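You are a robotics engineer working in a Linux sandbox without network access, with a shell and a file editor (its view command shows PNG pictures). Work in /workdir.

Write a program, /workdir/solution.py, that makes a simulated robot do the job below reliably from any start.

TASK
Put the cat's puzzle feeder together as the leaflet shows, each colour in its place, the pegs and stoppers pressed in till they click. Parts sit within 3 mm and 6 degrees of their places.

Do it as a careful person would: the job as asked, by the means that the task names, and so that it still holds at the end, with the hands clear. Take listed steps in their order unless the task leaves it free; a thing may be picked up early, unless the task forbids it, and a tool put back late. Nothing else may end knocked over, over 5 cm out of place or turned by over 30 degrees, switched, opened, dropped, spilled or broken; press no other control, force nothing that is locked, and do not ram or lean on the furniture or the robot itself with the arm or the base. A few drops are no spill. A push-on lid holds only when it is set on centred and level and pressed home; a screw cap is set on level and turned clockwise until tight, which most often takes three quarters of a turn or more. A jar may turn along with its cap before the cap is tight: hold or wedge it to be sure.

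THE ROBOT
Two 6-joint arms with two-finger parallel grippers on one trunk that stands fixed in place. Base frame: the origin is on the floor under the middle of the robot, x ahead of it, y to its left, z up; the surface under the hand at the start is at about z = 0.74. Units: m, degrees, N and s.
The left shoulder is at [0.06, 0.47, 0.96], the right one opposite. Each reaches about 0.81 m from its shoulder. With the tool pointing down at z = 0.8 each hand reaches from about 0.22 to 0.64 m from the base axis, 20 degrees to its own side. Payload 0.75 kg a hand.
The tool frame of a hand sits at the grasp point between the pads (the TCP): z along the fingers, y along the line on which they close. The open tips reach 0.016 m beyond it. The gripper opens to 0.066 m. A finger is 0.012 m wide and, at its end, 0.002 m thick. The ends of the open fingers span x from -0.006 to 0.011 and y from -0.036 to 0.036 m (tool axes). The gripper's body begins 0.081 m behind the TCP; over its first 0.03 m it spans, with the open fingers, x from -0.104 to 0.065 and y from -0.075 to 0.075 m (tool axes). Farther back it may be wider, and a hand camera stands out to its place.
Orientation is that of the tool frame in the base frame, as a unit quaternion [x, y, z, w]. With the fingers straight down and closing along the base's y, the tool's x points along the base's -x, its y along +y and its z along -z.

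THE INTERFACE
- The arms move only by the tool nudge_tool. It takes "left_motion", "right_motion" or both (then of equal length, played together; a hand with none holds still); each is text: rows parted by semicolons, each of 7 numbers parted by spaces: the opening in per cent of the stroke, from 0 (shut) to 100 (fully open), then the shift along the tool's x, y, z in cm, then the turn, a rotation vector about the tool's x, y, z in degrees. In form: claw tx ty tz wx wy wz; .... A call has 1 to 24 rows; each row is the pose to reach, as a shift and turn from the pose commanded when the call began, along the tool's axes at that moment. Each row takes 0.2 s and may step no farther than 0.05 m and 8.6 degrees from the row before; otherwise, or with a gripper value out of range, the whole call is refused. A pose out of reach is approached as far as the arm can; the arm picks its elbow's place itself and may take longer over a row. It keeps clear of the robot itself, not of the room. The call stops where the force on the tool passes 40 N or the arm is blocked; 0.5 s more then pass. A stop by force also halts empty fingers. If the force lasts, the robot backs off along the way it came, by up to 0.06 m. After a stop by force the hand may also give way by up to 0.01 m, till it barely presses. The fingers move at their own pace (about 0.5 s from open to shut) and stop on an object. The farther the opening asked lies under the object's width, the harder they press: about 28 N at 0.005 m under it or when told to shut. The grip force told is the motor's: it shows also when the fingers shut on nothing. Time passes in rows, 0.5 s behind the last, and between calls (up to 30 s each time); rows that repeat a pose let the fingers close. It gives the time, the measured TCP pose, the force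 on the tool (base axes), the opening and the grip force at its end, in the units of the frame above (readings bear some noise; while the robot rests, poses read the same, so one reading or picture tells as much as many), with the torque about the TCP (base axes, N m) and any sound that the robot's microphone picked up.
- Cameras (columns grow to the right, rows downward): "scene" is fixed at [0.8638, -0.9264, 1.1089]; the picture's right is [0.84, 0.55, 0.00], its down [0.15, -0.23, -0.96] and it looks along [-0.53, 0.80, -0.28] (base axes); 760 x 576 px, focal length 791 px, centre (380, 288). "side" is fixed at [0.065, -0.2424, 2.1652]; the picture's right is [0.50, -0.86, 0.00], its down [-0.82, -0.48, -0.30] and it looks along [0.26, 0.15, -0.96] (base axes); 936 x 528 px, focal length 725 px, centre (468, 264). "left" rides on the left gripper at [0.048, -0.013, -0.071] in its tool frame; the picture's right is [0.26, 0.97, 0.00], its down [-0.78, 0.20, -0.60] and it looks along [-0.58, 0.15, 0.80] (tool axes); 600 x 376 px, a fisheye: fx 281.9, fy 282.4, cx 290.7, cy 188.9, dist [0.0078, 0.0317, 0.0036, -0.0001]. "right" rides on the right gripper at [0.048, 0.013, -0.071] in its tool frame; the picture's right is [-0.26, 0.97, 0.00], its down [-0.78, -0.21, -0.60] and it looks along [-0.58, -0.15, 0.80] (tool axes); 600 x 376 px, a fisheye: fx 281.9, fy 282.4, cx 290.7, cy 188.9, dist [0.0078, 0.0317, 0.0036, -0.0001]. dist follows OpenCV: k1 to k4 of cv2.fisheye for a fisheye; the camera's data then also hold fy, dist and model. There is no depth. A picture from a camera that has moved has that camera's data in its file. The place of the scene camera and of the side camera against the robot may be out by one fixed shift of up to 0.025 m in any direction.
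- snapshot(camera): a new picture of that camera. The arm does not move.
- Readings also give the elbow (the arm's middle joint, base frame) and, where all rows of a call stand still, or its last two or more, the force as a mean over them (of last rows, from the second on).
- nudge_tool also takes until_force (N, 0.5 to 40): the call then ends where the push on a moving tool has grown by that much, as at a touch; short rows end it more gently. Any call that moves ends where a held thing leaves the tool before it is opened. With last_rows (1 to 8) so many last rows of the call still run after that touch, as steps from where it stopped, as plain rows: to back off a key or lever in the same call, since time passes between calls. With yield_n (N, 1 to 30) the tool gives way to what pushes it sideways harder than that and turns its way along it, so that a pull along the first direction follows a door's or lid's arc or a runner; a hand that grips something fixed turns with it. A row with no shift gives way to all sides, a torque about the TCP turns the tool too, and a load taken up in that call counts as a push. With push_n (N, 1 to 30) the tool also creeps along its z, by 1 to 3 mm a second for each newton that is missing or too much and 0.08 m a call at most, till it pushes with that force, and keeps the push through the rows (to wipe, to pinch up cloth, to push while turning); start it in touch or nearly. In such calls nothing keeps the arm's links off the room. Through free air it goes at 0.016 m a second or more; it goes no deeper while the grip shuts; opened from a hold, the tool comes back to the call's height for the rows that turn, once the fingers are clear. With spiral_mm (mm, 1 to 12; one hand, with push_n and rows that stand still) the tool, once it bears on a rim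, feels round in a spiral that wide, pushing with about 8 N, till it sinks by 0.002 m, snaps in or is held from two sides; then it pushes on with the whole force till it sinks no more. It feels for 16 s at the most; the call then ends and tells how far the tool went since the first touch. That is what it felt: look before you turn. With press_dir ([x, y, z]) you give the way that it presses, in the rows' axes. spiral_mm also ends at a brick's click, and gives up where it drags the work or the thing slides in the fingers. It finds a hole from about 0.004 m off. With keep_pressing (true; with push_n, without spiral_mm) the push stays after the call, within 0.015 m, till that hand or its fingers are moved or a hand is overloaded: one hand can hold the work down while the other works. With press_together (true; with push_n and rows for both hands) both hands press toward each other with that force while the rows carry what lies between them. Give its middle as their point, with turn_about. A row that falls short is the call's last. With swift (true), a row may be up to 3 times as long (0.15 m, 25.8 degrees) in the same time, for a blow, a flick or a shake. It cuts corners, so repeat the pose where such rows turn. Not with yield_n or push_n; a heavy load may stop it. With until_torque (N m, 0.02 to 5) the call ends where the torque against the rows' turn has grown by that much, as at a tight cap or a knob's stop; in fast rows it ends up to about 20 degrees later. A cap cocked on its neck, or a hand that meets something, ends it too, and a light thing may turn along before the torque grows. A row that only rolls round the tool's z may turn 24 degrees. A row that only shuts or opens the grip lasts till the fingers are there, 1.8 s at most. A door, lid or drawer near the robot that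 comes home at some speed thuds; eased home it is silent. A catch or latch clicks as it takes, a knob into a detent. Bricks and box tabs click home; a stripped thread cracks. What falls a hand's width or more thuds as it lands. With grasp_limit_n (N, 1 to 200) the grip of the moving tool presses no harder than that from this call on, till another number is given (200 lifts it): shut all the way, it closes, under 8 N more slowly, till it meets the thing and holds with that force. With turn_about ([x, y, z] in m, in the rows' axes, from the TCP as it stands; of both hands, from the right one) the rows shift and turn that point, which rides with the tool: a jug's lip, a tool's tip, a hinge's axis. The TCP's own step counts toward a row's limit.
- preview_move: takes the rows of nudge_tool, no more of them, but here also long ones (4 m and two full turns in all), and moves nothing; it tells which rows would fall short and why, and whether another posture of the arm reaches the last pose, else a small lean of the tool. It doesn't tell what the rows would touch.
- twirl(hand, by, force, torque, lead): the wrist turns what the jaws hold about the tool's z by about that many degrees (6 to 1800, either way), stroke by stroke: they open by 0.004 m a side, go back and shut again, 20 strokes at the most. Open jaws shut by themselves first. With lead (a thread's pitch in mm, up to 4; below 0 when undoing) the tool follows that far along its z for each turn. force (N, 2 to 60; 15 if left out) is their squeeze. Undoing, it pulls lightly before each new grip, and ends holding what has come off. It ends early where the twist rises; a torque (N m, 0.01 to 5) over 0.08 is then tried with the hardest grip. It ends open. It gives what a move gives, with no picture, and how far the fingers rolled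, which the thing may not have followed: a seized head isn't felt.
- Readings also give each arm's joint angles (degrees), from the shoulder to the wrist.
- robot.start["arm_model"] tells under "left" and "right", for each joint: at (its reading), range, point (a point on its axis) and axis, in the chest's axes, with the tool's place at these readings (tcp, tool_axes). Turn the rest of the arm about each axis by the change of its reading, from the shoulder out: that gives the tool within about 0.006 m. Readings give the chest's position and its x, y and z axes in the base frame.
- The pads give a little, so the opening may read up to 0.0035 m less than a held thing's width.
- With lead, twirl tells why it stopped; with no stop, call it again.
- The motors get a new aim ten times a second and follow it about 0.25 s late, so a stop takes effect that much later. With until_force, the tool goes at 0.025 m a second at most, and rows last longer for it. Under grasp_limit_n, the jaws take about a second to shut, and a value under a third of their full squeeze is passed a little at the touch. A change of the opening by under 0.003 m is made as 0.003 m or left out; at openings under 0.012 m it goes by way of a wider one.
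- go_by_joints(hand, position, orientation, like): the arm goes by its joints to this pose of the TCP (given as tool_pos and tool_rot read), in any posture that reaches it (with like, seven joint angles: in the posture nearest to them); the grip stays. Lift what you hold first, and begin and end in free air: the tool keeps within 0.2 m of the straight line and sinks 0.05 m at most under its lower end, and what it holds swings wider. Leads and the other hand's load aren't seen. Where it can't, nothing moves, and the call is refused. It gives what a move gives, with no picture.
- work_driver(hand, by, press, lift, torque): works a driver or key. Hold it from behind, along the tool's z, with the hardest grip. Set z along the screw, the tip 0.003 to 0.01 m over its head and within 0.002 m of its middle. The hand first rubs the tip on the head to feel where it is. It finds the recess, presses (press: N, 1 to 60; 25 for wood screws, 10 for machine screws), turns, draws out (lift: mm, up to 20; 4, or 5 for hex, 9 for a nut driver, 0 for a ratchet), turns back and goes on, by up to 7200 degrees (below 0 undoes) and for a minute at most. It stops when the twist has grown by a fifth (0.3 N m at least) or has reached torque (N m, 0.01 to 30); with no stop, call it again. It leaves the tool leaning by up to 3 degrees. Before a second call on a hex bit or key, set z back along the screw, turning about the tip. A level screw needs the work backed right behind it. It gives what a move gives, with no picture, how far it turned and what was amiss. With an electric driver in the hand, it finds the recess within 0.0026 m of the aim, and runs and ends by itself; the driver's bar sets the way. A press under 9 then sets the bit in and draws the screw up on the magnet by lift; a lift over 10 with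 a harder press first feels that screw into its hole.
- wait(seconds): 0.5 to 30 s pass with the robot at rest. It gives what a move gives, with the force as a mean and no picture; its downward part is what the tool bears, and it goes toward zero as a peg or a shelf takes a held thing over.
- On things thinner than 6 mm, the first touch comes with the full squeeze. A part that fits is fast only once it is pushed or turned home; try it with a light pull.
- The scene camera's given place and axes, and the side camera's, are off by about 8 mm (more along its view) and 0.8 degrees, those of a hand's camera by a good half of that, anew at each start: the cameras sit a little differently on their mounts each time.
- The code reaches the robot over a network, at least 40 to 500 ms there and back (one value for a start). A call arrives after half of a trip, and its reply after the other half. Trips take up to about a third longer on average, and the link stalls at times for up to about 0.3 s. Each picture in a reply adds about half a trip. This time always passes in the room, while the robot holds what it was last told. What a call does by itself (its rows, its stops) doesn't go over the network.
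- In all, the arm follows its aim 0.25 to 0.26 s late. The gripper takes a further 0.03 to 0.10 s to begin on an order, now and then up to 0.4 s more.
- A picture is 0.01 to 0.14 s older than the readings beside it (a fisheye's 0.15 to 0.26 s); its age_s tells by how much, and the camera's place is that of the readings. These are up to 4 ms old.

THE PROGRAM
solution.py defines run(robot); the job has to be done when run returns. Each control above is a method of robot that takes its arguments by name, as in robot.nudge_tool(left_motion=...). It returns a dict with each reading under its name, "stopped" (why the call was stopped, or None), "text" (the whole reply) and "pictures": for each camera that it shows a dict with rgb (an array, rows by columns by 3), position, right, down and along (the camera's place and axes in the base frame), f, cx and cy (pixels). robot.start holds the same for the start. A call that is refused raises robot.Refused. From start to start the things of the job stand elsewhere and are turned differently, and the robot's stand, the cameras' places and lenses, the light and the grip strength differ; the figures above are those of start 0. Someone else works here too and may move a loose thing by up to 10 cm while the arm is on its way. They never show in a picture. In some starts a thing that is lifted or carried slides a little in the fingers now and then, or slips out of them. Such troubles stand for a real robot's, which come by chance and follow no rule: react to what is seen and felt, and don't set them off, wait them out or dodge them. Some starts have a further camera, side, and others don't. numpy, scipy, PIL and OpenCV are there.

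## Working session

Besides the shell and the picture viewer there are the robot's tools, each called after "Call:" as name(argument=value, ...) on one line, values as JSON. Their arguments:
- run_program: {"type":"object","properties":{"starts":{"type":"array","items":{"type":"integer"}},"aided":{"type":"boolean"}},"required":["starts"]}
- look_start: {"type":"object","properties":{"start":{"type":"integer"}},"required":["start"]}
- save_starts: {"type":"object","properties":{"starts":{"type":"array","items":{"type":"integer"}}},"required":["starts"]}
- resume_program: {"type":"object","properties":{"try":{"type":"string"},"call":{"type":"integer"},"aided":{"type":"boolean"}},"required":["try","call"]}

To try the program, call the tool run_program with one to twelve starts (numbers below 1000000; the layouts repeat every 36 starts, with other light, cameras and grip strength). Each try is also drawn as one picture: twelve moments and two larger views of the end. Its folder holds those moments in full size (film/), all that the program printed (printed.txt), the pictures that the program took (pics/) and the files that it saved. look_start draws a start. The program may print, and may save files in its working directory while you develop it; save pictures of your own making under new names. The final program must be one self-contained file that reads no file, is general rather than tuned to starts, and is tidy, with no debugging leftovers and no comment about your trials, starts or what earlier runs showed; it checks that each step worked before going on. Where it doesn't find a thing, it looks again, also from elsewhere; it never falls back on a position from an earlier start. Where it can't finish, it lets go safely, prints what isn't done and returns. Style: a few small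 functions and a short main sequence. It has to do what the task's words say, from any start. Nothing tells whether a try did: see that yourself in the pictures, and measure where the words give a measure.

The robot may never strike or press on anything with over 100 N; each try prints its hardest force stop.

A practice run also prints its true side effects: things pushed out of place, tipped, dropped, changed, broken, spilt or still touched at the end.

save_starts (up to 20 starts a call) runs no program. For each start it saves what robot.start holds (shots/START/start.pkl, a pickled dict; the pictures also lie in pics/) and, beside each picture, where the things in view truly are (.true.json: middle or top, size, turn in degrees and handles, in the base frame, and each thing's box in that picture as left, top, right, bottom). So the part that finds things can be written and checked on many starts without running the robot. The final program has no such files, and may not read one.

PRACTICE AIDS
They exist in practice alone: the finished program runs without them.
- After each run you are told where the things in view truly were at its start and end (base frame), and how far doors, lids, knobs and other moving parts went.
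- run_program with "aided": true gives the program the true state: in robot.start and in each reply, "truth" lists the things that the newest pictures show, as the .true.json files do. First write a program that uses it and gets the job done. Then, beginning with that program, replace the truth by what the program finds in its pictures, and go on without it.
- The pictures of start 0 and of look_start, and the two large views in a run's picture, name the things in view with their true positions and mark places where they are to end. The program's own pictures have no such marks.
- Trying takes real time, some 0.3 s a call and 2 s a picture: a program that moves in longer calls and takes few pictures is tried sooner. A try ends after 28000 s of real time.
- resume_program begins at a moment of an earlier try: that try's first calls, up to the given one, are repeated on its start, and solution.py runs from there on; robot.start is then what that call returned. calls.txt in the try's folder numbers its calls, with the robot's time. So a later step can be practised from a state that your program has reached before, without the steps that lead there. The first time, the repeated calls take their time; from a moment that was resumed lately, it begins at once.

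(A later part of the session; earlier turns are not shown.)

```bash
cd /workdir; cat src/p3_vision.py
```

```text
# ---------------------------------------------------------------- pictures

class View:
    """One picture of a hand camera, with the arm's readings and the camera's pose."""

    def __init__(self, picture, arm, fingers=True):
        self.picture, self.rgb, self.arm, self.maps = picture, picture["rgb"], arm, {}
        self.focal, self.centre = np.array([picture["f"], picture["fy"]]), np.array([picture["cx"], picture["cy"]])
        self.lens = np.r_[picture["dist"][::-1], 1]
        axes = Rotation.from_matrix(np.c_[picture["right"], picture["down"], picture["along"]]).as_matrix()
        self.q = solve_arm(arm.side, pose(axes, picture["position"]) @ inv(MOUNTS[arm.side]))
        self.pose = arm.tool(self.q) @ arm.mount
        self.tones = (cv2.GaussianBlur(np.sqrt(self.rgb + np.float32(8)), (0, 0), 0.7) * 320).astype(np.int16)
        self.clear = cv2.circle(np.zeros(self.rgb.shape[:2], np.uint8), self.centre.astype(int), 307, 1, -1)
        for side, corners in product((1, -1) if fingers else (), FINGER_FACETS):
            self.blot(self.clear, carry(inv(arm.mount), (corners + arm.width / 2 * Y) * [1, side, 1]))
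        self.clear = cv2.erode(self.clear, np.ones((7, 7)), borderValue=0)

    def project(self, points):
        """Pixels of points given in the camera's frame."""
        off = np.sqrt(points[..., 0] ** 2 + points[..., 1] ** 2) + 1e-9
        angle = np.minimum(np.arctan2(off, points[..., 2]), 2)
        return points[..., :2] * (angle * np.polyval(self.lens, angle * angle) / off)[..., None] * self.focal + self.centre

    def blot(self, mask, rim):
        cv2.fillPoly(mask, [self.project(rim).round().astype(np.int32)], 0)

    def sees(self, points, blockers=None):
        """Which points (camera's frame) are in the picture and behind neither the fingers nor the blockers."""
        free = self.sample(self.clear, self.project(points)[None])[0] > 0 if len(points) else np.zeros(0, bool)
        if blockers is not None and len(blockers):
            free[free] = ~hidden(np.zeros(3), points[free], blockers, 0.0007)
        return free

    def outline(self, shape, T, gap, blockers=None):
        """The part of the shape's outline that shows when the shape stands at T in the camera's frame."""
        outline = shape.outline(inv(T)[:3, 3], gap)
        seen = self.sees(carry(T, outline[0]), blockers)
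        return [a[seen] for a in outline]

    @staticmethod
    def sample(image, pixels):
        pixels = pixels.astype(np.float32)
        return cv2.remap(image, pixels[..., 0], pixels[..., 1], cv2.INTER_LINEAR).astype(np.float32)

    def likeness(self, paint):
        """How much each pixel looks like a paint, 0 to 255: hue, range of saturation, range of brightness."""
        if paint not in self.maps:
            hue, dull, vivid, dark, bright = paint
            r, g, b = cv2.split(cv2.GaussianBlur(self.rgb * self.arm.gains.astype(np.float32), (0, 0), 0.8))
            tint = (r - g + 0.577j * (r + g - 2 * b)) / (r + g + b + 30) * np.complex64(np.exp(-1j * hue * DEG))
            stray = abs(tint.imag) / (0.03 + 0.13 * abs(tint.real))
            margins = (np.minimum(tint.real - dull, vivid - tint.real) / (0.02 + 0.15 * dull), (1 - stray) * 3,
                       np.minimum(r + g + b - 3 * dark, 3 * bright - r - g - b) / 30)
            self.maps[paint] = (255 * np.prod([0.5 + 0.5 * np.tanh(m) for m in margins], 0)).astype(np.uint8)
        return self.maps[paint]

    def edge_map(self, blur):
        """Blurred edge strength as a vector at twice the edge's angle, so that crossing edges count against."""
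        if blur not in self.maps:
            du, dv = (cv2.Sobel(self.tones, cv2.CV_32F, *order) / 64 for order in ((1, 0), (0, 1)))
            uu, uv, vv = (cv2.transform(a, np.ones((1, 3))) for a in (du * du, du * dv, dv * dv))
            strength = np.dstack([vv - uu, -2 * uv]) / (np.sqrt(uu + vv)[..., None] + 15) ** 2
            self.maps[blur] = (cv2.GaussianBlur(strength * self.clear[..., None], (0, 0), blur) * (1 + blur) * 500).astype(np.int16)
        return self.maps[blur]

    def match(self, outline, poses, blur):
        """How well the outline lies on edges at each pose (camera's frame), summed over its points."""
        points, along, plain = outline
        if not len(points):
            return np.zeros(len(poses))
        if len(poses) > 2000:
            return np.concatenate([self.match(outline, some, blur) for some in np.array_split(poses, len(poses) // 1000)])
        pixels = self.project(carry(poses, points))
        u, v = np.moveaxis(self.project(carry(poses, points + 1e-4 * along)) - pixels, -1, 0)
        edge = self.sample(self.edge_map(blur), pixels)
        return ((edge[..., 0] * (u * u - v * v) + edge[..., 1] * 2 * u * v) / (u * u + v * v + 1e-12)) @ plain / 1000

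    def nearest_edges(self, pixels, across, reach):
        """The offset to the best edge across each pixel, and a weight for it."""
        steps = np.arange(-reach - 1, reach + 1.01, 0.5)
        line = pixels[:, None] + steps[:, None] * across[:, None]
        tones = sum(self.sample(self.tones, line + k * across[:, None, ::-1] * [1, -1]) for k in (-1.2, 0, 1.2)) / 48
        slope = norm(tones[:, 2:] - tones[:, :-2])
        before, here, after = slope[:, :-2], slope[:, 1:-1], slope[:, 2:]
        weight = ((here >= after) & (here > before)) * (here / (here + 12)) ** 2
        best = np.arange(len(pixels)), np.argmax(weight * np.exp(-(steps[2:-2] / reach) ** 2), 1)
        fine = 0.25 * (after - before)[best] / np.maximum((2 * here - before - after)[best], 1e-6)
        return steps[2:-2][best[1]] + np.clip(fine, -0.5, 0.5), weight[best]


@dataclass
class Fit:
    x: np.ndarray
    spread: np.ndarray
    hits: np.ndarray
    counts: np.ndarray

    @property
    def share(self):
        return self.hits.sum() / (self.counts.sum() + 5)


def climb(frames, targets, spread, blurs, tries=400):
    """A random search for the offsets, on less and less blurred edges."""
    best, root = np.zeros((1, len(spread))), np.linalg.cholesky(spread)
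    for k, blur in enumerate(blurs):
        x = best[RNG.integers(len(best), size=tries)] + 0.65 ** k * RNG.normal(size=(tries, len(root))) @ root.T
        x[:len(best)] = best
        poses = frames(x)
        score = sum(view.match(view.outline(shape, poses[0, i], 0.03, blockers), poses[:, i], blur)
                    for i, (view, shape, blockers) in enumerate(targets))
        best = x[np.argsort(-score)[:6]]
    return best[0]


def fit(frames, targets, spread, blurs=(), reaches=(5, 3, 2, 2), gap=0.012, trust=1.0):
    """Finds the offsets x that lay outlines on picture edges, given their prior covariance and the trust in an edge point.

    targets lists (view, shape, blockers); frames maps rows of x to each target's pose in its camera's frame.
    """
    x, prior = climb(frames, targets, spread, blurs), np.linalg.inv(spread) / trust
    for reach in reaches:
        poses = frames(x + 1e-6 * np.eye(len(x) + 1, len(x), -1))
        rows = [np.zeros((0, len(x) + 4))]
        for i, (view, shape, blockers) in enumerate(targets):
            points, along, plain = view.outline(shape, poses[0, i], gap, blockers)
            if len(points):
                pixels = view.project(carry(poses[:, i], points))
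                across = unit(view.project(carry(poses[0, i], points + 1e-4 * along)) - pixels[0])[:, ::-1] * [1, -1]
                slopes = ((pixels[1:] - pixels[0]) * across).sum(-1).T / 1e-6
                rows.append(np.c_[(slopes, *view.nearest_edges(pixels[0], across, reach), plain, np.full(len(points), i))])
        rows, step = np.vstack(rows), 0 * x
        slopes, (offset, weight, plain, which) = rows[:, :-4], rows[:, -4:].T
        for _ in range(4):
            weighted = slopes.T * 2 * weight * plain / (1 + ((offset - slopes @ step) * 4 / reach) ** 2)
            information = weighted @ slopes + prior
            step = np.linalg.solve(information, weighted @ offset - prior @ x)
        x = x + step
    hit = (abs(offset - slopes @ step) < 1) & (weight > 0.12)
    return Fit(x, np.linalg.inv(information), *(np.bincount(which.astype(int), w, len(targets)) for w in (hit * plain, plain)))


def fit_pose(shape, T, views, sigma, about=None, blockers=lambda view: None, **options):
    """Refines the pose of a shape in several views; sigma is the prior spread of a twist in the frame about."""
    about, cameras = T if about is None else about, np.array([inv(view.pose) for view in views])
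    found = fit(lambda x: cameras @ (about @ twist(x) @ inv(about) @ T)[:, None],
                [(view, shape, blockers(view)) for view in views], np.diag(np.square(sigma)), **options)
    return about @ twist(found.x) @ inv(about) @ T, found


def painted(paint, points, views, masks):
    """How well the points (rows, columns, 3) show the paint, as a mean over the views that see them."""
    total, weight = 0, 4
    for view, mask in zip(views, masks):
        local = carry(inv(view.pose).astype(np.float32), points.astype(np.float32))
        pixels = view.project(local)
        seen = view.sample(mask, pixels) / (norm(local) ** 2 + 0.02)
        total, weight = total + seen * view.sample(view.likeness(paint), pixels) / 255, weight + seen
    return total / weight


def sweep(shape, poses, views, sigma, blurs, keep=6):
    """Tries a shape that shows from above at many poses, and refines the best few that differ."""
    score, found = 0, []
    for camera, view in ((inv(view.pose), view) for view in views):
        score += view.match(shape.outline(inv(camera @ poses[len(poses) // 2])[:3, 3], 0.06), camera @ poses, blurs[0])
    poses = poses[np.argsort(-score)[:2000]]
    while len(found) < keep and len(poses):
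        found.append(fit_pose(shape, poses[0], views, sigma, blurs=blurs, reaches=(6, 4, 3, 2)))
        poses = poses[norm(carry(poses, shape.corners) - carry(poses[0], shape.corners)).max(1) > 0.03]
    return max(found, key=lambda one: one[1].hits.sum() * one[1].share)


def find_mount(pictures, arm):
    """Where the camera sits on the hand, from the open fingers in its pictures."""
    views = [View(picture, arm, False) for picture in pictures]
    for view in views:
        view.pose = np.eye(4)
    return inv(fit_pose(OpenFingers, inv(MOUNTS[arm.side]), views, np.array([4, 4, 5, 4, 4, 4]) * 1e-3,
                        blurs=(4, 4, 2.5, 2.5, 1.5, 1), reaches=(6, 4, 3, 2))[0])
```

```bash
cd /workdir; cat src/p4_arm.py
```

```text
# ---------------------------------------------------------------- calibration and motion

class Rig:
    """A Kalman filter over each arm's joint and shoulder offsets against the mat, and the base's x, y and yaw on it."""
    ARM, BOARD = {1: slice(0, 9), -1: slice(9, 18)}, slice(18, 21)

    def __init__(self):
        self.robot = inv(flat_pose(0.45, 0, -np.pi / 2, MAT_HEIGHT))
        self.state = np.zeros(21)
        self.spread = np.diag(np.square([0.08, 0.02, 0.02, 0.08, 0.08, 0.08, 0.03, 0.03, 0.008] * 2 + [0] * 3))

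    @property
    def base(self):
        return flat_pose(*self.state[self.BOARD])

    def tool(self, side, q, x=0):
        """The tool's true pose at these joint readings."""
        offsets = (self.state + x)[..., self.ARM[side]]
        return self.robot @ shift(offsets[..., 6:]) @ links(side, q + offsets[..., :6])[1]

    def joints(self, side, tool):
        """The joint readings at which the tool truly stands at this pose."""
        offsets = self.state[self.ARM[side]]
        return solve_arm(side, shift(-offsets[6:]) @ inv(self.robot) @ tool) - offsets[:6]

    def frames(self, view, x):
        camera = inv(self.tool(view.arm.side, view.q, x) @ view.arm.mount)
        return np.stack([camera, camera @ flat_pose(*(self.state + x)[:, self.BOARD].T)], 1)

    def loosen(self, which, sigma):
        self.spread[which, which] += np.diag(np.square(sigma))

    def reset(self, base):
        """Starts over with the base at this pose."""
        self.state[self.BOARD] = planar(base)
        self.loosen(self.BOARD, [0.004, 0.004, 0.02])
        for which in self.ARM.values():
            self.loosen(which, [0.005] * 9)

    def adopt(self, view):
        """Takes in the pose that was found for this view."""
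        x, noise = np.zeros(21), np.diag(np.repeat([0.003, 0.01], 3) ** 2)
        for _ in range(5):
            miss = untwist(self.frames(view, x + 1e-6 * np.eye(22, 21, -1))[:, 0] @ view.pose)
            slopes = (miss[1:] - miss[0]).T / 1e-6
            gain = self.spread @ slopes.T @ np.linalg.inv(slopes @ self.spread @ slopes.T + noise)
            x = gain @ (slopes @ x - miss[0])
        self.state, self.spread = self.state + x, self.spread - gain @ slopes @ self.spread

    def register(self, view, blockers):
        """Fits the mat and the base in the view and sets its pose. Returns whether both are where expected."""
        self.loosen(self.ARM[view.arm.side], [5e-4] * 3 + [1e-3] * 3 + [1e-4] * 3)
        view.pose = self.tool(view.arm.side, view.q) @ view.arm.mount
        targets = [(view, MAT, np.vstack([blockers, BASE.bounds(self.base)]) @ view.pose), (view, BASE, blockers @ view.pose)]
        found = fit(lambda x: self.frames(view, x), targets, self.spread, gap=0.016)
        for doubt in (0, 1, 4):
            if (found.hits < 0.75 * found.counts - 5).any():
                spread = 4 * self.spread + doubt * np.diag(np.square([0.005] * 20 + [0.01]))
                again = fit(lambda x: self.frames(view, x), targets, spread, (7, 5, 3.5, 2.5, 1.5), gap=0.016)
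                found = again if again.share > found.share + 15 / (found.counts.sum() + 5) else found
        if (found.hits < 0.45 * found.counts - 12).any():
            return False
        self.state, self.spread = self.state + found.x, (found.spread + found.spread.T) / 2
        view.pose = self.tool(view.arm.side, view.q) @ view.arm.mount
        return True


class Link:
    """The robot's controls, with the newest readings and whether the last catch that was heard took hold."""

    def __init__(self, robot):
        self.robot, self.readings, self.latched = robot, robot.start, False

    def __call__(self, control, **arguments):
        try:
            reply = getattr(self.robot, control)(**arguments)
        except self.robot.Refused as refusal:
            raise Trouble(str(refusal))
        self.readings = {**self.readings, **reply}
        for sound in re.findall(r"\b(snap|click|pop)\b", " ".join(re.findall("heard:.*", reply["text"]))):
            self.latched = sound != "pop"
        return reply


class Arm:
    """One arm. Its joints stick and sag, so each order leads its aim by the lag that is to be expected."""
    STIFFNESS = np.array([120, 265, 280, 58, 100, 20])
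    STILL = np.radians([0.04, 0.08, 0.08, 0.05, 0.05, 0.1])

    def __init__(self, link, rig, side):
        self.link, self.rig, self.side, self.name = link, rig, side, "left" if side > 0 else "right"
        self.mount, self.gains, self.opening, self.bias = MOUNTS[side], np.ones(3), STROKE, np.zeros((2, 6))
        self.held = self.grip = self.first_grip = self.order = None

    @property
    def q(self):
        turn = Rotation.from_quat(self.link.readings[self.name + "_tool_rot"]).as_matrix()
        return solve_arm(self.side, pose(turn, self.link.readings[self.name + "_tool_pos"]))

    @property
    def width(self):
        return self.link.readings[self.name + "_grip_width"]

    def tool(self, q=None):
        return self.rig.tool(self.side, self.q if q is None else q)

    def joints(self, tool):
        return self.rig.joints(self.side, tool)

    def hulls(self):
        return hand_hulls(self.tool(), self.width)

    def order_for(self, q, way=0):
        """The order that brings the joints to q when they come along this way."""
        reach = 0.306 * np.sin(q[1] + 0.2) + 0.3 * np.sin(q[1] + q[2])
        falling, rising = self.bias + np.radians([[0.28, 3.8 * reach, 0.9, 0.1, 0.12, 0.3], [-0.28, 0.85 * reach, 0.1, -0.12, -0.06, -0.26]])
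        return q - (rising + falling + (rising - falling) * np.clip(way / self.STILL, -1, 1)) / 2

    def go(self, order):
        """Gives the joints one order. This lands more exactly than rows do."""
        T = links(self.side, order)[1]
        reply = self.link("go_by_joints", hand=self.name, position=T[:3, 3].tolist(),
                          orientation=Rotation.from_matrix(T[:3, :3]).as_quat().tolist(), like=np.insert(order / DEG, 2, 0).tolist())
        self.order = order
        return reply["stopped"]

    def anchor(self):
        """Gives the arm a known order for where it stands, since rows count from the last order."""
        self.go(self.order_for(self.q))

    def unless(self, stopped):
        if stopped:
            self.anchor()
            raise Trouble(stopped)

    def nudge(self, rows, **options):
        claw = np.clip(100 * self.opening / STROKE, 0, 100)
        text = ";".join(" ".join(f"{v:.4f}" for v in (claw, *row)) for row in rows * np.repeat([100, 1 / DEG], 3))
        return self.link("nudge_tool", **{self.name + "_motion": text}, **options)["stopped"]

    def send(self, orders, opening=None):
        """Plays joint orders as rows, adding rows where a step is too long."""
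        self.opening, path = self.opening if opening is None else opening, [self.order]
        for order in orders:
            poses = links(self.side, np.linspace(path[-1], order, 9))[1]
            steps = untwist(inv(poses[:-1]) @ poses[1:]) * 8
            rows = 1 + int(max(norm(steps[:, :3]).max() / 0.044, norm(steps[:, 3:]).max() / (7.8 * DEG)))
            path += list(np.linspace(path[-1], order, rows + 1)[1:])
        for some in np.array_split(np.array(path[1:]), 1 + (len(path) - 2) // 24):
            stopped = self.nudge(untwist(inv(links(self.side, self.order)[1]) @ links(self.side, some)[1]))
            self.order = some[-1]
            self.unless(stopped or abs(self.q - self.order).max() > 8 * DEG and "the arm fell short")

    def follow(self, path, opening=None):
        """Moves through joint readings, after taking up the joints' play."""
        path = [self.q, *path]
        ways = np.diff(path, axis=0)
        orders = [self.order_for(q, way) for q, way in zip(path, [ways[0], *ways])]
        self.send(orders + orders[-1:], opening)

    def glide(self, tool):
        """Moves the tool in a straight line."""
        start = self.tool()
        self.follow(self.near(self.joints(start @ twist(np.linspace(0, 1, 4)[1:, None] * untwist(inv(start) @ tool)))))

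    def near(self, q):
        if abs(q - self.q).max() > 60 * DEG:
            raise Trouble("the arm can't go straight there")
        return q

    def step(self, tool, push=0, at=TIP):
        """A short move to a pose, at which a point of the tool is to push straight down with that force."""
        q = self.near(self.joints(tool))
        heights = carry(self.tool(q + 1e-6 * np.eye(7, 6, -1)), at[None])[:, 0, 2]
        q = q - (heights[1:] - heights[0]) / 1e-6 * push / self.STIFFNESS
        self.unless(self.go(self.order_for(q, q - self.q)))

    def creep(self, tool):
        """A short move in free air, which teaches the lags."""
        way = self.joints(tool) - self.q
        self.step(tool)
        error = np.clip(self.q - self.joints(tool), -0.4 * DEG, 0.4 * DEG) * [way < -2 * self.STILL, way > 2 * self.STILL]
        self.bias = np.clip(self.bias + [0.25, 0.25, 0.15, 0.1, 0.1, 0.1] * error, -0.6 * DEG, 0.6 * DEG)

    def press(self, tool, at, forces):
        """Presses ever harder till it clicks, and eases off."""
        for force in forces:
            if not self.link.latched:
                self.step(tool, force, at)
        self.anchor()

    def seek(self):
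        """Feels round for the hole under the held part."""
        here, below = links(self.side, self.joints(shift([0 * Z, -0.01 * Z]) @ self.tool()))[1]
        way = unit((below - here)[:3, 3] @ links(self.side, self.order)[1][:3, :3])
        self.nudge(np.zeros((2, 6)), push_n=4, spiral_mm=4, press_dir=way.tolist())
        self.anchor()

    def squeeze(self, opening):
        self.send([self.order] * 3, opening)

    def let_go(self, opening):
        self.held = None
        self.squeeze(opening)
        self.glide(self.tool() @ shift(-BACK * Z))
```

```bash
cd /workdir; cat src/p5_plan.py src/p7_route.py
```

```text
# ---------------------------------------------------------------- parts and grasps

@dataclass(eq=False)
class Kind:
    """A kind of part. Its goals lie in the base's frame, its racks in the mat's; it rests with one of ups upward."""
    name: str
    shape: Shape
    paint: tuple
    turns: np.ndarray
    ups: list
    grasps: list
    goals: list
    entry: float
    racks: list = field(default_factory=list)
    clicks: bool = False


@dataclass(eq=False)
class Part:
    kind: Kind
    pose: np.ndarray
    goal: object = None
    score: float = 0.0

    @property
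    def centre(self):
        return carry(self.pose, self.kind.shape.middle[None])[0]


@dataclass(eq=False)
class Grasp:
    pose: np.ndarray
    width: float
    cost: float = 0.0
    rough: bool = False


def pinches(width, depth, leans, *points, turn=np.eye(4)):
    """Grasps that close along the turned y axis, with the tips depth past a point (y, z, cost)."""
    return [Grasp(shift((0, y, z)) @ turn @ aim((0, 0, 0), 0, lean) @ shift(depth * Z - TIP), width, cost)
            for y, z, cost in points for lean in leans]


def places(spots, z):
    return [shift((*spot, z)) for spot in spots]


ROUND, HALF = spin(2, np.arange(0, 360, 15) * DEG), spin(2, np.array([0, np.pi]))
UP, DOWN, X_UP, Y_UP, ACROSS = np.eye(4), spin(0, np.pi), spin(1, -np.pi / 2), spin(0, np.pi / 2), spin(2, np.pi / 2)
STEEP, SIDEWAYS, BELOW = np.arange(-60, 61, 10), np.array([-120, -105, -90, -75, 75, 90, 105, 120]), np.array([-150, 150, 180])
SLANT = np.r_[STEEP, -55, -45, 45, 55, SIDEWAYS]
KIT = [
    Kind("post", POST, (50, 0.06, 0.27, 0, 85), HALF, [X_UP, Y_UP],
         pinches(0.022, 0.003, SLANT, (0, 0.052, 0), (0, 0.07, 0.4)) + pinches(0.022, 0.003, SIDEWAYS, (0, 0.025, 0.4))
         + pinches(0.014, 0.004, SLANT, (0, 0.05, 0.1), turn=ACROSS),
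         places(POST_HOLES, 0.008), 0.014, places([(-0.365, 0.025), (-0.305, 0.025)], 0)),
    Kind("drum", DRUM, (-63, 0.06, 1, 0, 300), np.vstack([ROUND, DOWN @ ROUND]), [X_UP],
         pinches(0.038, 0.008, np.arange(40, 141, 10), (0, 0, 0), (0, 0.022, 0.6), (0, -0.022, 0.6)),
         [shift((-0.075, 0.06, 0.0715)) @ X_UP], 0.0235),
    Kind("stopper", STOPPER, (25, -0.035, 0.11, 0, 90), HALF, [X_UP, Y_UP, DOWN],
         pinches(0.0214, 0.001, np.r_[SLANT, BELOW], (0, 0.007, 0))
         + pinches(0.0136, 0.001, np.r_[SLANT, BELOW], (0, 0.007, 0), turn=ACROSS)
         + pinches(0.0128, 0.001, np.r_[SIDEWAYS, BELOW], (0, -0.008, 0.5), turn=ACROSS),
         places(POST_HOLES, 0.093), 0.014, clicks=True),
    Kind("tall peg", TALL, (152, 0.08, 1, 0, 300), ROUND, [X_UP],
         pinches(0.018, 0.004, SLANT, (0, 0.034, 0)) + pinches(0.018, 0.004, SIDEWAYS, (0, 0.012, 0.2)),
         places(TALL_HOLES, DECK), 0.013, places(PEG_RACK, 0.014), True),
    Kind("short peg", SHORT, (52, 0.27, 1, 85, 300), ROUND, [X_UP],
         pinches(0.018, 0.004, SLANT, (0, 0.018, 0)) + pinches(0.018, 0.004, SIDEWAYS, (0, 0.005, 0.3))
         + pinches(0.0096, 0.003, SIDEWAYS, (0, -0.008, 0.8)),
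         places(SHORT_HOLES, DECK), 0.013, places(PEG_RACK, 0.014), True),
    Kind("fence", FENCE, (213, 0.1, 1, 0, 300), HALF, [X_UP],
         pinches(0.006, 0.004, np.r_[-60:61:5, SIDEWAYS], (0, 0.025, 0), (0.02, 0.024, 0.6), (-0.02, 0.024, 0.6),
                 (0.028, 0.029, 1.2), (-0.028, 0.029, 1.2), turn=ACROSS)
         + pinches(0.04, 0.0015, (-20, 0, 20), (0, 0.02, 1), turn=X_UP @ ACROSS),
         places(FENCE_SLOTS, 0.008), 0.014, places([(u, -0.085) for u in (0.244, 0.29, 0.336)], 0)),
    Kind("well", WELL, (50, -0.025, 0.08, 70, 300), ROUND, [UP, spin(0, 0.6), X_UP, DOWN],
         pinches(0.044, 0.002, SLANT, (0, 0.022, 0)) + pinches(0.044, 0.002, np.r_[SIDEWAYS, BELOW], (0, 0.008, 0.3)),
         places(RECESSES, 0.008), 0.014),
    *[Kind(name + " cover", COVER, (hue, dull, 1, 0, 300), ROUND, [UP, spin(0, 0.6), spin(0, 2.3)],
           pinches(0.0154, 0.002, STEEP, (0, 0.02, 0)) + pinches(0.048, 0.003, np.r_[SIDEWAYS, BELOW], (0, 0.009, 0.8)),
           places([spot], 0.031), 0.007)
      for name, hue, dull, spot in zip(("red", "yellow", "blue"), (31, 80, 252), (0.16, 0.17, 0.1), RECESSES)]]


def rests(kind):
    """The ways in which a kind may lie, flat or leaning, without those that look alike."""
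    leans = twist(np.c_[np.zeros((5, 3)), [0, 0.4, -0.4, 0, 0], [0, 0, 0, 0.4, -0.4], np.zeros(5)])
    poses = (ROUND[:, None, None] @ leans[:, None] @ np.array(kind.ups)).reshape(-1, 4, 4)
    sides = (poses[:, None] @ kind.turns)[..., :3, 0]
    looks = np.c_[poses[:, :3, 2], np.einsum("nki,nkj->nij", sides, sides).reshape(-1, 9) / len(kind.turns)]
    return poses[np.unique((looks * 9.7).round(), axis=0, return_index=True)[1]]


def hand(opening):
    """Groups of spheres (x, y, z, radius) that cover the hand, with more room the farther they lie from the tips."""
    tip = np.array([(x, y, 0.0155, 0) for y in (0, 0.0023) for x in (-0.0013, 0.0036, 0.0084)])
    root = np.array([(x, y, -0.05, 0.002) for x, y in ((-0.025, 0.0085), (0, 0.0085), (0.0215, 0.0085),
                                                       (-0.025, 0.0185), (0, 0.027), (0.0215, 0.031))])
    slices = [np.vstack(some) for some in np.split(np.array([tip + t * (root - tip) for t in np.linspace(0, 1, 12) ** 1.4]), 4)]
    finger = [group + [0, opening / 2, 0, 0] for group in (*slices, grid([-0.015, 0.018], [0.018], [-0.056, -0.074], [0.015]))]
    return finger + [group * [1, -1, 1, 1] for group in finger] + [
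        grid([-0.012, 0.012], np.linspace(-0.06, 0.06, 7), [-0.097], [0.02]),
        grid([-0.089, -0.066, -0.04], [-0.012, 0.012], [-0.1, -0.122], [0.021]),
        grid([0.048], [-0.014, 0.014], [-0.083, -0.1], [0.022]), grid([0], [0], [-0.145, -0.2], [0.045])]


def hand_hulls(tool, opening):
    return np.array([np.c_[Shape.SIDES, -(group[:, :3] @ Shape.SIDES.T + group[:, 3:]).max(0)] for group in hand(opening)]) @ inv(tool)


def gaps(tools, spheres, hulls):
    """The gap between the spheres, carried by each tool pose, and each convex body: (poses, bodies)."""
    points, radius = carry(tools, spheres[:, :3]).astype(np.float32), spheres[:, 3].astype(np.float32)
    out = np.ones((len(tools), len(hulls)))
    for i in np.flatnonzero((outside(hulls, tools[:, :3, 3] - 0.08 * tools[:, :3, 2]) < 0.2).any(1)):
        out[:, i] = (outside(hulls[i].astype(np.float32), points.reshape(-1, 3)).reshape(len(tools), -1) - radius).min(1)
    return out


def crowding(gap, scale=0.003):
    return np.where(gap.min(-1) > -scale, np.exp(-np.maximum(gap, -scale) / scale).sum(-1), np.inf)


def strain(q):
    """What joint angles cost: nothing in the middle of their ranges, too much beyond them."""
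    room = np.minimum(q - LIMITS[0], LIMITS[1] - q)
    return np.where(room.min(-1) > 0, np.exp(-np.maximum(room, 0) / np.radians([5, 5, 15, 20, 10, 8])).sum(-1), np.inf)


BACK, LIFT = 0.05, 0.04
SLACKS = [(0.016, 0), (0.008, 0.5), (0.004, 2)]


def stances(arm, kind, T, grasps, hulls):
    """For each grasp of a part at T, the best of its like ways: the cost, the tool's pose and the opening."""
    tools = T @ kind.turns @ np.array([grasp.pose for grasp in grasps])[:, None]
    cost = ((np.arccos(np.clip(-tools[..., 2, 2], -1, 1)) / (70 * DEG)) ** 2 + 4 * tools[..., 2, 1] ** 2
            + np.where((tools[..., 2, 2] < -0.1) & (abs(tools[..., 2, 1]) < 0.65), 0, np.inf))
    ok = np.isfinite(cost)
    q = arm.joints(np.array([tools[ok], tools[ok] @ shift(-BACK * Z), shift(LIFT * Z) @ tools[ok]]))
    cost[ok] += strain(q).max(0) + np.where(abs(q - q[0]).max((0, 2)) < 40 * DEG, 0, np.inf)
    widths = np.array([grasp.width for grasp in grasps])
    crowd, opening = np.full(cost.shape, np.inf), np.zeros(cost.shape)
    for width, (slack, extra) in product(set(widths), SLACKS):
        ok = np.isfinite(cost) & (widths == width)[:, None] & (crowd > extra)
        if ok.any():
            spheres = np.vstack(hand(min(width + slack, STROKE)))
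            value = 2 * crowding(gaps(tools[ok], spheres, hulls)) + extra
            opening[ok], crowd[ok] = np.where(value < crowd[ok], width + slack, opening[ok]), np.minimum(value, crowd[ok])
    best = np.arange(len(grasps)), np.argmin(cost + crowd, 1)
    return (cost + crowd)[best] + [grasp.cost for grasp in grasps], tools[best], np.minimum(opening[best], STROKE)


# ---------------------------------------------------------------- planning

@dataclass
class Leg:
    """One hand's share of a move: where it takes the part and, for a hand-over, where it then holds it out."""
    arm: Arm
    grasp: Grasp
    tool: np.ndarray
    opening: float
    offer: np.ndarray = None


@dataclass(eq=False)
class Stop:
    """A pose of a part, which it enters from that height above. rest is the cost of getting from there to the goal."""
    pose: np.ndarray
    entry: float = 0.0
    rest: float = 100.0
    goal: object = None

    def rate(self, arms, kind, grasps, hulls, only=None):
        """Works out what it costs each arm to hold the part here by each grasp."""
        self.arms, self.grasps = arms, grasps
        self.ways = {arm: stances(arm, kind, self.pose, grasps, hulls) for arm in arms if only in (None, arm)}
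        self.cost = np.array([self.ways[arm][0] if arm in self.ways else np.full(len(grasps), np.inf) for arm in arms])
        return self

    def leg(self, index):
        i, k = np.unravel_index(index, self.cost.shape)
        _, tools, openings = self.ways[self.arms[i]]
        return Leg(self.arms[i], self.grasps[k], tools[k], openings[k])


def clear_spots(cell, part):
    """Spots with room for the part, before each arm and between them."""
    spots = grid(np.arange(-0.52, 0.53, 0.01), np.arange(-0.14, 0.18, 0.01), [0.006])
    rim = outside(MAT.hulls[:1, :12], spots)[0]
    room = np.minimum(outside(np.vstack([cell.fixtures()[2:], cell.things(part)]), spots).min(0), abs(rim) + 0.01) - part.kind.shape.radius
    spots[:, 2] = np.where(rim < 0, 0, TABLE)
    wishes = carry(cell.rig.robot, np.array([[0.45, y, MAT_HEIGHT] for y in (-0.4, 0, 0.4)]))
    return [spots[np.argmax(np.minimum(room, 0.05) * 5 - norm(spots - wish) - 9 * (room < 0.006))] for wish in wishes]


def grounded(shape, T, low=np.inf):
    """The pose T, moved so that the shape stands over the origin and nothing, nor the height low, is under it."""
    return shift(-min(low, carry(T, shape.corners)[:, 2].min()) * Z - carry(T, shape.middle[None])[0] * [1, 1, 0]) @ T


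def spare_stops(cell, part):
    """Where the part may be put down for a while: in a free rack or on a clear spot."""
    kind, things = part.kind, cell.things(part)
    stops = [Stop(T, kind.entry) for T in kind.racks if (outside(things, carry(T, kind.shape.samples)) > 0).all()]
    for spot, up in product(clear_spots(cell, part), kind.ups[:2 if kind.turns is HALF else 1]):
        stops += [Stop(T) for T in shift(spot) @ ROUND[::24 if up is UP else 3] @ grounded(kind.shape, up)]
    return stops


def last_resorts(cell, arm):
    """Stops at which the hand can lay its part down, however that lies in the fingers."""
    hanging = grounded(arm.held.kind.shape, aim(0 * Z, 0, 15) @ arm.grip, -0.02)
    return [Stop(T, rest=200) for spot in clear_spots(cell, arm.held) for T in shift(spot) @ ROUND[::3] @ hanging]


def rough_grasps(cell, part, hulls):
    """The best few shallow or skewed grasps, which only serve to get the part out of a tight spot."""
    skews = grid([0], [0], [0, -0.0025], [-0.3, 0, 0.3], [0], [-0.35, 0, 0.35])
    grasps = [Grasp(grasp.pose @ shift(TIP) @ twist(skew) @ shift(-TIP), grasp.width + 0.006 * norm(skew), grasp.cost + 2 + 3 * norm(skew), True)
              for grasp in part.kind.grasps for skew in skews]
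    cost = Stop(part.pose).rate(cell.arms, part.kind, grasps, hulls).cost.min(0)
    return [grasps[i] for i in np.argsort(cost)[:12] if np.isfinite(cost[i])]


def chart(cell, part, goal, grasps, hulls):
    """The goal and the spare stops, rated, each with its cost to the goal."""
    stops = [Stop(cell.rig.base @ goal, part.kind.entry, 0, goal)] + spare_stops(cell, part)
    for stop in stops:
        stop.rate(cell.arms, part.kind, grasps, hulls)
    stops[0].cost[:, [grasp.rough for grasp in grasps]] = np.inf
    for stop in stops[1:] * 2:
        stop.rest = min(stop.rest, 2 + min((stop.cost + after.cost).min() + after.rest for after in stops))
    return stops


def hand_overs(cell, kind, here, onward, hulls):
    """Ways to pass the part to the other hand: their cost and their legs."""
    firm = np.where([grasp.rough for grasp in here.grasps], np.inf, here.cost)
    for index in np.argsort(firm, axis=None)[:40:5]:
        first = here.leg(index)
        for lean, roll in product((45, 70), range(-135, 180, 45)):
            offer = cell.rig.robot @ aim((0.42, 0, MAT_HEIGHT + 0.16), -75 * first.arm.side, lean, roll)
            cost = firm.flat[index] + strain(first.arm.joints(offer)) + 3
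            if np.isfinite(cost):
                both = np.vstack([hulls, hand_hulls(offer, first.grasp.width)])
                air = Stop(offer @ inv(first.grasp.pose)).rate(cell.arms, kind, here.grasps, both, cell.other(first.arm))
                total = cost + air.cost + np.where([grasp.rough for grasp in here.grasps], np.inf, onward)
                if np.isfinite(total).any():
                    yield total.min(), [replace(first, offer=offer), air.leg(total.argmin())]


def choose(cell, parts, goal, doubt):
    """The part that is easiest to bring to the goal; one that lies on the base comes first."""
    def effort(part):
        here, end = (Stop(T).rate(cell.arms, part.kind, part.kind.grasps, cell.obstacles(part)).cost for T in (part.pose, cell.rig.base @ goal))
        on_base = outside(BASE.bounds(cell.rig.base)[:, :12], part.centre[None])[0, 0] < 0
        return min((here + end).min(), 6) + min(here.min(), 12) + 2 * doubt * RNG.exponential() - 50 * on_base
    return min(parts, key=effort)


def holds(cell, part, hulls, doubt=0):
    """The part's stop, rated for its own grasps and, if these are poor, for rough ones too."""
    here = Stop(part.pose).rate(cell.arms, part.kind, part.kind.grasps, hulls)
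    if here.cost.min() + doubt > 4:
        here.rate(cell.arms, part.kind, part.kind.grasps + rough_grasps(cell, part, hulls), hulls)
    return here


def trapped(cell, part):
    """Whether the parts that go in before this one would bar the way to it."""
    hulls = cell.obstacles(part)
    built = [kind.shape.bounds(cell.rig.base @ goal) for kind in KIT[:KIT.index(part.kind)] for goal in kind.goals]
    return holds(cell, part, np.vstack([hulls, *built])).cost.min() > max(holds(cell, part, hulls).cost.min(), 3) + 2


def plan(cell, part, goal, doubt, aside=False):
    """The legs of the part's next move and the stops that it may go to. With doubt, other grasps get their turn."""
    hulls = cell.obstacles(part)
    here = holds(cell, part, hulls, doubt)
    here.cost += doubt * RNG.exponential(size=here.cost.shape)
    stops = chart(cell, part, goal, here.grasps, hulls)[aside:]
    onward = np.min([np.minimum(stop.cost + stop.rest, 30) for stop in stops], 0)
    ways = [((here.cost + onward).min(), [here.leg(np.argmin(here.cost + onward))])]
    if ways[0][0] > 7:
        ways += hand_overs(cell, part.kind, here, onward, hulls)
    cost, legs = min(ways, key=lambda way: way[0])
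    if np.isinf(cost):
        raise Trouble(f"no way to take the {part.kind.name}")
    return legs, [stop for stop in stops if stop.goal is None or not legs[-1].grasp.rough]
```

```bash
cd /workdir; cat src/p6_cell.py
```

```text
# ---------------------------------------------------------------- the work cell

FAINT, LIKELY, SURE = 0.3, 0.5, 0.68


class Cell:
    """The two arms and all that is known about the table."""
    GROUND = Shape(block(0, 0, 3, 3, -0.2, TABLE))
    BENCH = Shape(block(-0.08, 0, 0.5, 1.6, 0.7, 0.835))

    def __init__(self, robot):
        self.link, self.rig = Link(robot), Rig()
        self.arms = [Arm(self.link, self.rig, side) for side in (-1, 1)]
        self.parts, self.views, self.hints, self.blanks = [], [], [], []
        self.oriented, self.stray, self.leaflet, self.lost_at = False, False, None, None

    def fixtures(self):
        hulls = [self.GROUND.hulls, MAT.hulls, BASE.bounds(self.rig.base)] if self.oriented else [self.GROUND.hulls]
        return np.vstack(hulls + ([] if self.leaflet is None else [LEAFLET.bounds(self.leaflet)]))

    def things(self, *but):
        for arm in self.arms:
            if arm.held:
                arm.held.pose = arm.tool() @ arm.grip
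        for part in self.parts:
            if part.goal is not None:
                part.pose = self.rig.base @ part.goal
        return np.vstack([BASE.hulls[:0]] + [part.kind.shape.bounds(part.pose) for part in self.parts if part not in but])

    def obstacles(self, *but):
        return np.vstack([self.fixtures(), self.BENCH.bounds(self.rig.robot), self.things(*but)])

    def loose(self, kind):
        return [part for part in self.parts if part.kind is kind and part.goal is None]

    def lacks(self, kind):
        return len(kind.goals) - sum(part.kind is kind for part in self.parts)

    def snap(self, arm):
        return self.link("snapshot", camera=arm.name)["pictures"][arm.name]

    def look(self, arm):
        view = View(self.snap(arm), arm)
        self.stray = not self.rig.register(view, np.vstack([self.things(), self.other(arm).hulls()]))
        return view

    def watch(self, arm):
        """A look before a fine move, for which the mat and the base have to be in their places."""
        view = self.look(arm)
        if self.stray:
            raise Trouble("the base or the mat has moved")
        return view

    def route(self, arm, start, end):
        """Joint readings from start to end, arched up and drawn in as far as the scene calls for."""
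        spheres, hulls = np.vstack(hand(arm.width)), np.vstack([self.obstacles(arm.held), self.other(arm).hulls()])
        if arm.held:
            spheres = np.vstack([spheres, np.c_[carry(arm.grip, arm.held.kind.shape.samples), np.zeros(40)]])
        t, best = np.linspace(0, 1, 25)[:, None], (-np.inf, None)
        need = np.minimum(0.035, gaps(arm.tool(np.array([start, end])), spheres, hulls).min(1))
        need = np.minimum(0.03, np.minimum(need[0] + 0.1 * t, need[1] + 0.1 * (1 - t)))[:, 0] - 0.004
        for rise, tuck in ((0, 0), (4, 0), (8, 0), (14, 0), (14, 12), (22, 10), (30, 25), (45, 35)):
            arch = np.minimum(1, 6 * np.minimum(t, 1 - t)) * np.radians([0, -rise - tuck / 2, tuck, 0, 0, 0])
            path = start + np.clip(1.2 * t - 0.1 if rise else t, 0, 1) * (end - start) + arch
            room = (gaps(arm.tool(path), spheres, hulls).min(1) - need).min()
            best = max(best, (room, path[[2, 4, 12, 20, 22, 24]] if rise else path[[12, 24]]), key=lambda one: one[0])
            if room > 0:
                break
        return list(best[1])

    def park(self, arm):
        self.travel(arm, solve_arm(arm.side, aim((0.3, 0.48 * arm.side, 1.03), 0)))

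    def travel(self, arm, end, opening=None):
        arm.follow(self.route(arm, arm.q, end) + [end], opening)

    def other(self, arm):
        return self.arms[self.arms[0] is arm]

    def use(self, arm):
        """Gets the other arm out of the way."""
        other = self.other(arm)
        if links(other.side, other.q)[1][1, 3] * other.side < 0.44:
            self.park(other)

    def viewpoint(self, arm, target, distance, heading=90):
        """The joint readings and their cost for a clear view of the target, looking toward about that heading."""
        headings, leans = grid(np.arange(0, 360, 15), np.arange(-15, 50, 10)).T
        tools = spin(2, headings * DEG) @ spin(1, np.pi - leans * DEG)
        tools = shift(target) @ tools @ shift(-arm.mount[:3, 3] - distance * unit(np.array([-0.26, 0.04 * arm.side, 1])))
        q = arm.joints(tools)
        cost = strain(q) + ((leans + 10) / 45) ** 2 + (1 - np.cos((headings - heading) * DEG)) + 0.1 * norm(q - arm.q)
        cost += crowding(gaps(tools, np.vstack(hand(STROKE)), self.obstacles()) - 0.025, 0.02)
        return cost.min(), q[cost.argmin()]

    def look_at(self, target, distance, heading=90):
        cost, q, arm = min(((*self.viewpoint(arm, target, distance, heading), arm) for arm in self.arms if not arm.held),
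                           key=lambda one: one[0])
        if np.isfinite(cost):
            self.use(arm)
            self.travel(arm, q, STROKE)
            return self.look(arm)

    def orient(self):
        """Finds each camera's mount, the base and the mat, and with them each arm's first calibration."""
        spots = grid(np.arange(0.26, 0.64, 0.012), np.arange(-0.24, 0.2, 0.012), np.arange(0, 360, 6) * DEG)
        for arm in self.arms:
            arm.anchor()
        for arm in self.arms:
            self.use(arm)
            pictures = [self.link.robot.start["pictures"][arm.name]]
            for x, y, heading in ((0.33, 0.1, -20), (0.28, 0.05, -10), (0.42, 0.12, -15), (0.36, 0.2, -50), (0.3, 0.14, 0)):
                self.travel(arm, solve_arm(arm.side, aim((x, y * arm.side, 1.01), heading * arm.side, -6)), STROKE)
                pictures.append(self.snap(arm))
                arm.mount = find_mount(pictures, arm)
                if self.place_view(View(pictures[-1], arm), self.rig.robot @ flat_pose(*spots.T, MAT_HEIGHT), not self.oriented):
                    break
            else:
                raise Trouble("the base was not found")
        self.find_leaflet()

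    def find_base(self):
        """Finds the base and the mat again, if a view of the whole confirms that one of them has moved."""
        spots = grid(*[np.arange(-0.13, 0.131, 0.01)] * 2, np.arange(-45, 46, 5) * DEG)
        for heading in (90, 45, 135):
            view = self.look_at(self.rig.base[:3, 3], 0.3, heading)
            if view and (not self.stray or self.place_view(view, self.rig.base @ flat_pose(*spots.T), True, 0.7) and not self.stray):
                return
        raise Trouble("the base was not found again")

    def place_view(self, view, guesses, anew, strict=1.0):
        """Calibrates the view's arm by the base; anew also finds the mat, and the base's place on it."""
        T, found = sweep(BASE, guesses, [view], np.array([0.01, 0.01, 0.015, 0.08, 0.08, 0.05]), (7, 5, 3.5, 2.5, 1.5))
        if found.share < 0.7 * strict or found.hits.sum() < 170 * strict:
            return False
        base = flat_pose(*planar(T)) if anew else self.rig.base
        view.pose = base @ inv(T) @ view.pose
        if anew:
            spots = grid(*(base[:2, 3:] + np.arange(-0.18, 0.181, 0.008)), np.arange(-12, 13, 2) * DEG)
            T, found = sweep(MAT, flat_pose(*spots.T), [view], np.array([5, 5, 1, 3, 3, 15]) * 1e-3, (5, 3.5, 2.5, 1.5))
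            if found.share < 0.6 * strict or found.hits.sum() < 120 * strict:
                return False
            back = inv(flat_pose(*planar(T)))
            view.pose, self.rig.robot, self.views = back @ view.pose, back @ self.rig.robot, []
            self.leaflet, self.oriented = None if self.leaflet is None else back @ self.leaflet, True
            self.rig.reset(back @ base)
        self.rig.adopt(view)
        self.stray = not self.rig.register(view, self.things())
        self.views.append(view)
        return True

    def find_leaflet(self):
        spots = grid(np.arange(-0.35, 0.35, 0.015), np.arange(0.13, 0.36, 0.01), np.arange(-30, 31, 3) * DEG)
        self.leaflet = sweep(LEAFLET, flat_pose(*spots.T) @ LEAN, self.views, np.array([10, 4, 6, 5, 20, 20]) * 1e-3, (5, 3.5, 2.5, 1.5))[0]

    def balance(self, arm):
        """Sets the camera's white balance by the mat."""
        spots, tones = grid(np.arange(-0.41, 0.41, 0.01), np.arange(-0.165, 0.135, 0.01), [0]), []
        for view in (view for view in self.views if view.arm is arm):
            points = carry(inv(view.pose), spots)
            seen = view.sees(points, self.fixtures()[2:] @ view.pose)
            tones.append(view.sample(view.rgb, view.project(points)[None])[0][seen])
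        arm.gains = np.array([92, 104, 109]) / np.median(np.vstack(tones), 0)

    def hiding(self, *but):
        """What may hide a part, as a function of the view."""
        hulls = np.vstack([self.fixtures()[1:], self.things(*but)])
        return lambda view: hulls @ view.pose

    def unexplained(self, view):
        """The part of the picture that shows neither the fingers, the leaflet nor a known part."""
        mask, camera = view.clear.copy(), inv(view.pose)
        for shape, T in [(LEAFLET, self.leaflet)] + [(part.kind.shape, part.pose) for part in self.parts]:
            points = carry(camera @ T, shape.points)
            if points[:, 2].max() > 0:
                view.blot(mask, points[cv2.convexHull(view.project(points).astype(np.float32), returnPoints=False)[:, 0]]
                          if shape is not LEAFLET else points)
        return mask

    def best_views(self, views, point, most=4):
        local = [carry(inv(view.pose), point[None]) for view in views]
        hide = self.fixtures()[-1:]
        ranked = [(norm(p)[0] ** 2 / p[0, 2], i) for i, p in enumerate(local) if views[i].sees(p, hide @ views[i].pose)[0]]
        return [views[i] for _, i in sorted(ranked)[:most]]

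    def terrain(self):
        """The height of the fixtures' tops, as a function of points."""
        spots, hulls = grid(np.arange(-0.7, 0.7, 0.002), np.arange(-0.3, 0.4, 0.002), [0]), self.fixtures()[:-1]
        heights = np.max([np.where(outside(hull[None, :12], spots)[0] < 0, -hull[12, 3], TABLE) for hull in hulls], 0).reshape(700, 350)
        return lambda p: heights[np.clip((p[..., 0] * 500 + 350.5).astype(int), 0, 699), np.clip((p[..., 1] * 500 + 150.5).astype(int), 0, 349)]

    def guesses(self, kind, spot, views, masks, ground):
        """The few resting poses near a spot that best cover the kind's paint and meet edges."""
        shape, square = kind.shape, grid(np.arange(-2, 3), np.arange(-2, 3), [0])
        poses = shift(spot + 0.17 * shape.radius * square) @ rests(kind)[:, None] @ shift(-shape.middle)
        rim = carry(poses, shape.samples)
        poses[..., 2, 3] += (ground(rim) - rim[..., 2]).max(-1)
        inner = carry(poses, shape.middle + 0.9 * (shape.samples - shape.middle))
        fill, ranked = painted(kind.paint, inner.reshape(len(poses), -1, 3), views, masks).reshape(inner.shape[:3]).mean(-1), []
        for i in np.argsort(-fill.max(1))[:90]:
            near, edges, count = shift(0.0015 * square) @ poses[i, fill[i].argmax()], 0, 10
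            for view, camera in ((view, inv(view.pose)) for view in views[:3]):
                outline = view.outline(shape, camera @ near[12], 0.015)
                edges, count = edges + view.match(outline, camera @ near, 1.5), count + outline[2].sum()
            ranked.append((edges.max() / count * np.sqrt(fill[i].max()), near[edges.argmax()]))
        return [T for _, T in sorted(ranked, key=lambda one: -one[0])[:4]]

    def weigh(self, kind, T, views, masks, sigma=(2, 2, 2, 100, 100, 100), blurs=(2.5, 1.5)):
        """Fits a part's outline near T and rates it by its edges and its paint."""
        T, found = fit_pose(kind.shape, T, views, np.array(sigma) * 1e-3, shift(carry(T, kind.shape.middle[None])[0]),
                            self.hiding(), blurs=blurs, gap=0.008)
        points = carry(T, kind.shape.middle + 0.85 * (kind.shape.samples - kind.shape.middle))
        fill = np.average(painted(kind.paint, points[None], views, masks)[0], weights=1e-3 + (outside(self.fixtures(), points) > 0).all(0))
        return Part(kind, T, score=found.share * fill ** 0.25)

    def search(self, kind, views):
        """Adds the missing parts of a kind that the views show, and notes faint ones for a closer look."""
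        missing, ground = self.lacks(kind), self.terrain()
        masks = {view: self.unexplained(view) for view in views}
        spots = grid(np.linspace(-0.62, 0.62, 310), np.arange(-0.2, 0.38, 0.004), [0]).reshape(310, -1, 3)
        spots[..., 2] = ground(spots) + np.ptp(kind.shape.corners, axis=0).min() / 2
        heat, blur = painted(kind.paint, spots, views, masks.values()), kind.shape.radius / 0.016
        heat[(outside(MAT.hulls[1:, :12], spots.reshape(-1, 3)) < 0.004).any(0).reshape(heat.shape)] *= 0.4
        heat = cv2.GaussianBlur(heat, (0, 0), blur) - 1.3 * cv2.GaussianBlur(heat, (0, 0), 3 * blur)
        peaks = (heat == cv2.dilate(heat, np.ones((5, 5)))) & (heat > 0.04)
        peaks = list(spots[peaks][np.argsort(-heat[peaks])][:2 * missing + 4])
        homes, found = self.homes(kind), []
        for i, spot in enumerate([carry(T, kind.shape.middle[None])[0] for T in homes] + peaks):
            near = self.best_views(views, spot)
            blots = [masks[view] for view in near]
            if near and i < len(homes):
                found.append(self.weigh(kind, homes[i], near, blots, (1, 1, 1, 10, 10, 10), ()))
            elif near and sum(part.score > SURE for part in self.apart(found)) < missing:
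                found += [self.weigh(kind, T, near, blots) for T in self.guesses(kind, spot, near, blots, ground)]
        for part in found:
            part.score -= 0.05 * min(3, sum(norm(blank - part.centre) < 0.015 for blank in self.blanks))
        found = self.apart(found)
        self.parts += [part for part in found if part.score > LIKELY][:missing]
        self.hints += [part.centre for part in found if FAINT < part.score <= LIKELY][:2 * self.lacks(kind)]

    def homes(self, kind):
        """The poses in which a kind stands in its rack or in the base."""
        return kind.racks + [self.rig.base @ goal for goal in kind.goals]

    def apart(self, found):
        """The best of the found parts that don't run into each other or into known ones."""
        kept = []
        for part in sorted(found, key=lambda one: -one.score):
            hulls = np.vstack([self.things()] + [other.kind.shape.bounds(other.pose) for other in kept])
            shape = part.kind.shape
            core = carry(part.pose, shape.middle + 0.7 * (shape.samples - shape.middle))
            if (outside(hulls, core) < 0).any(0).mean() < 0.1:
                kept.append(part)
        return kept
```

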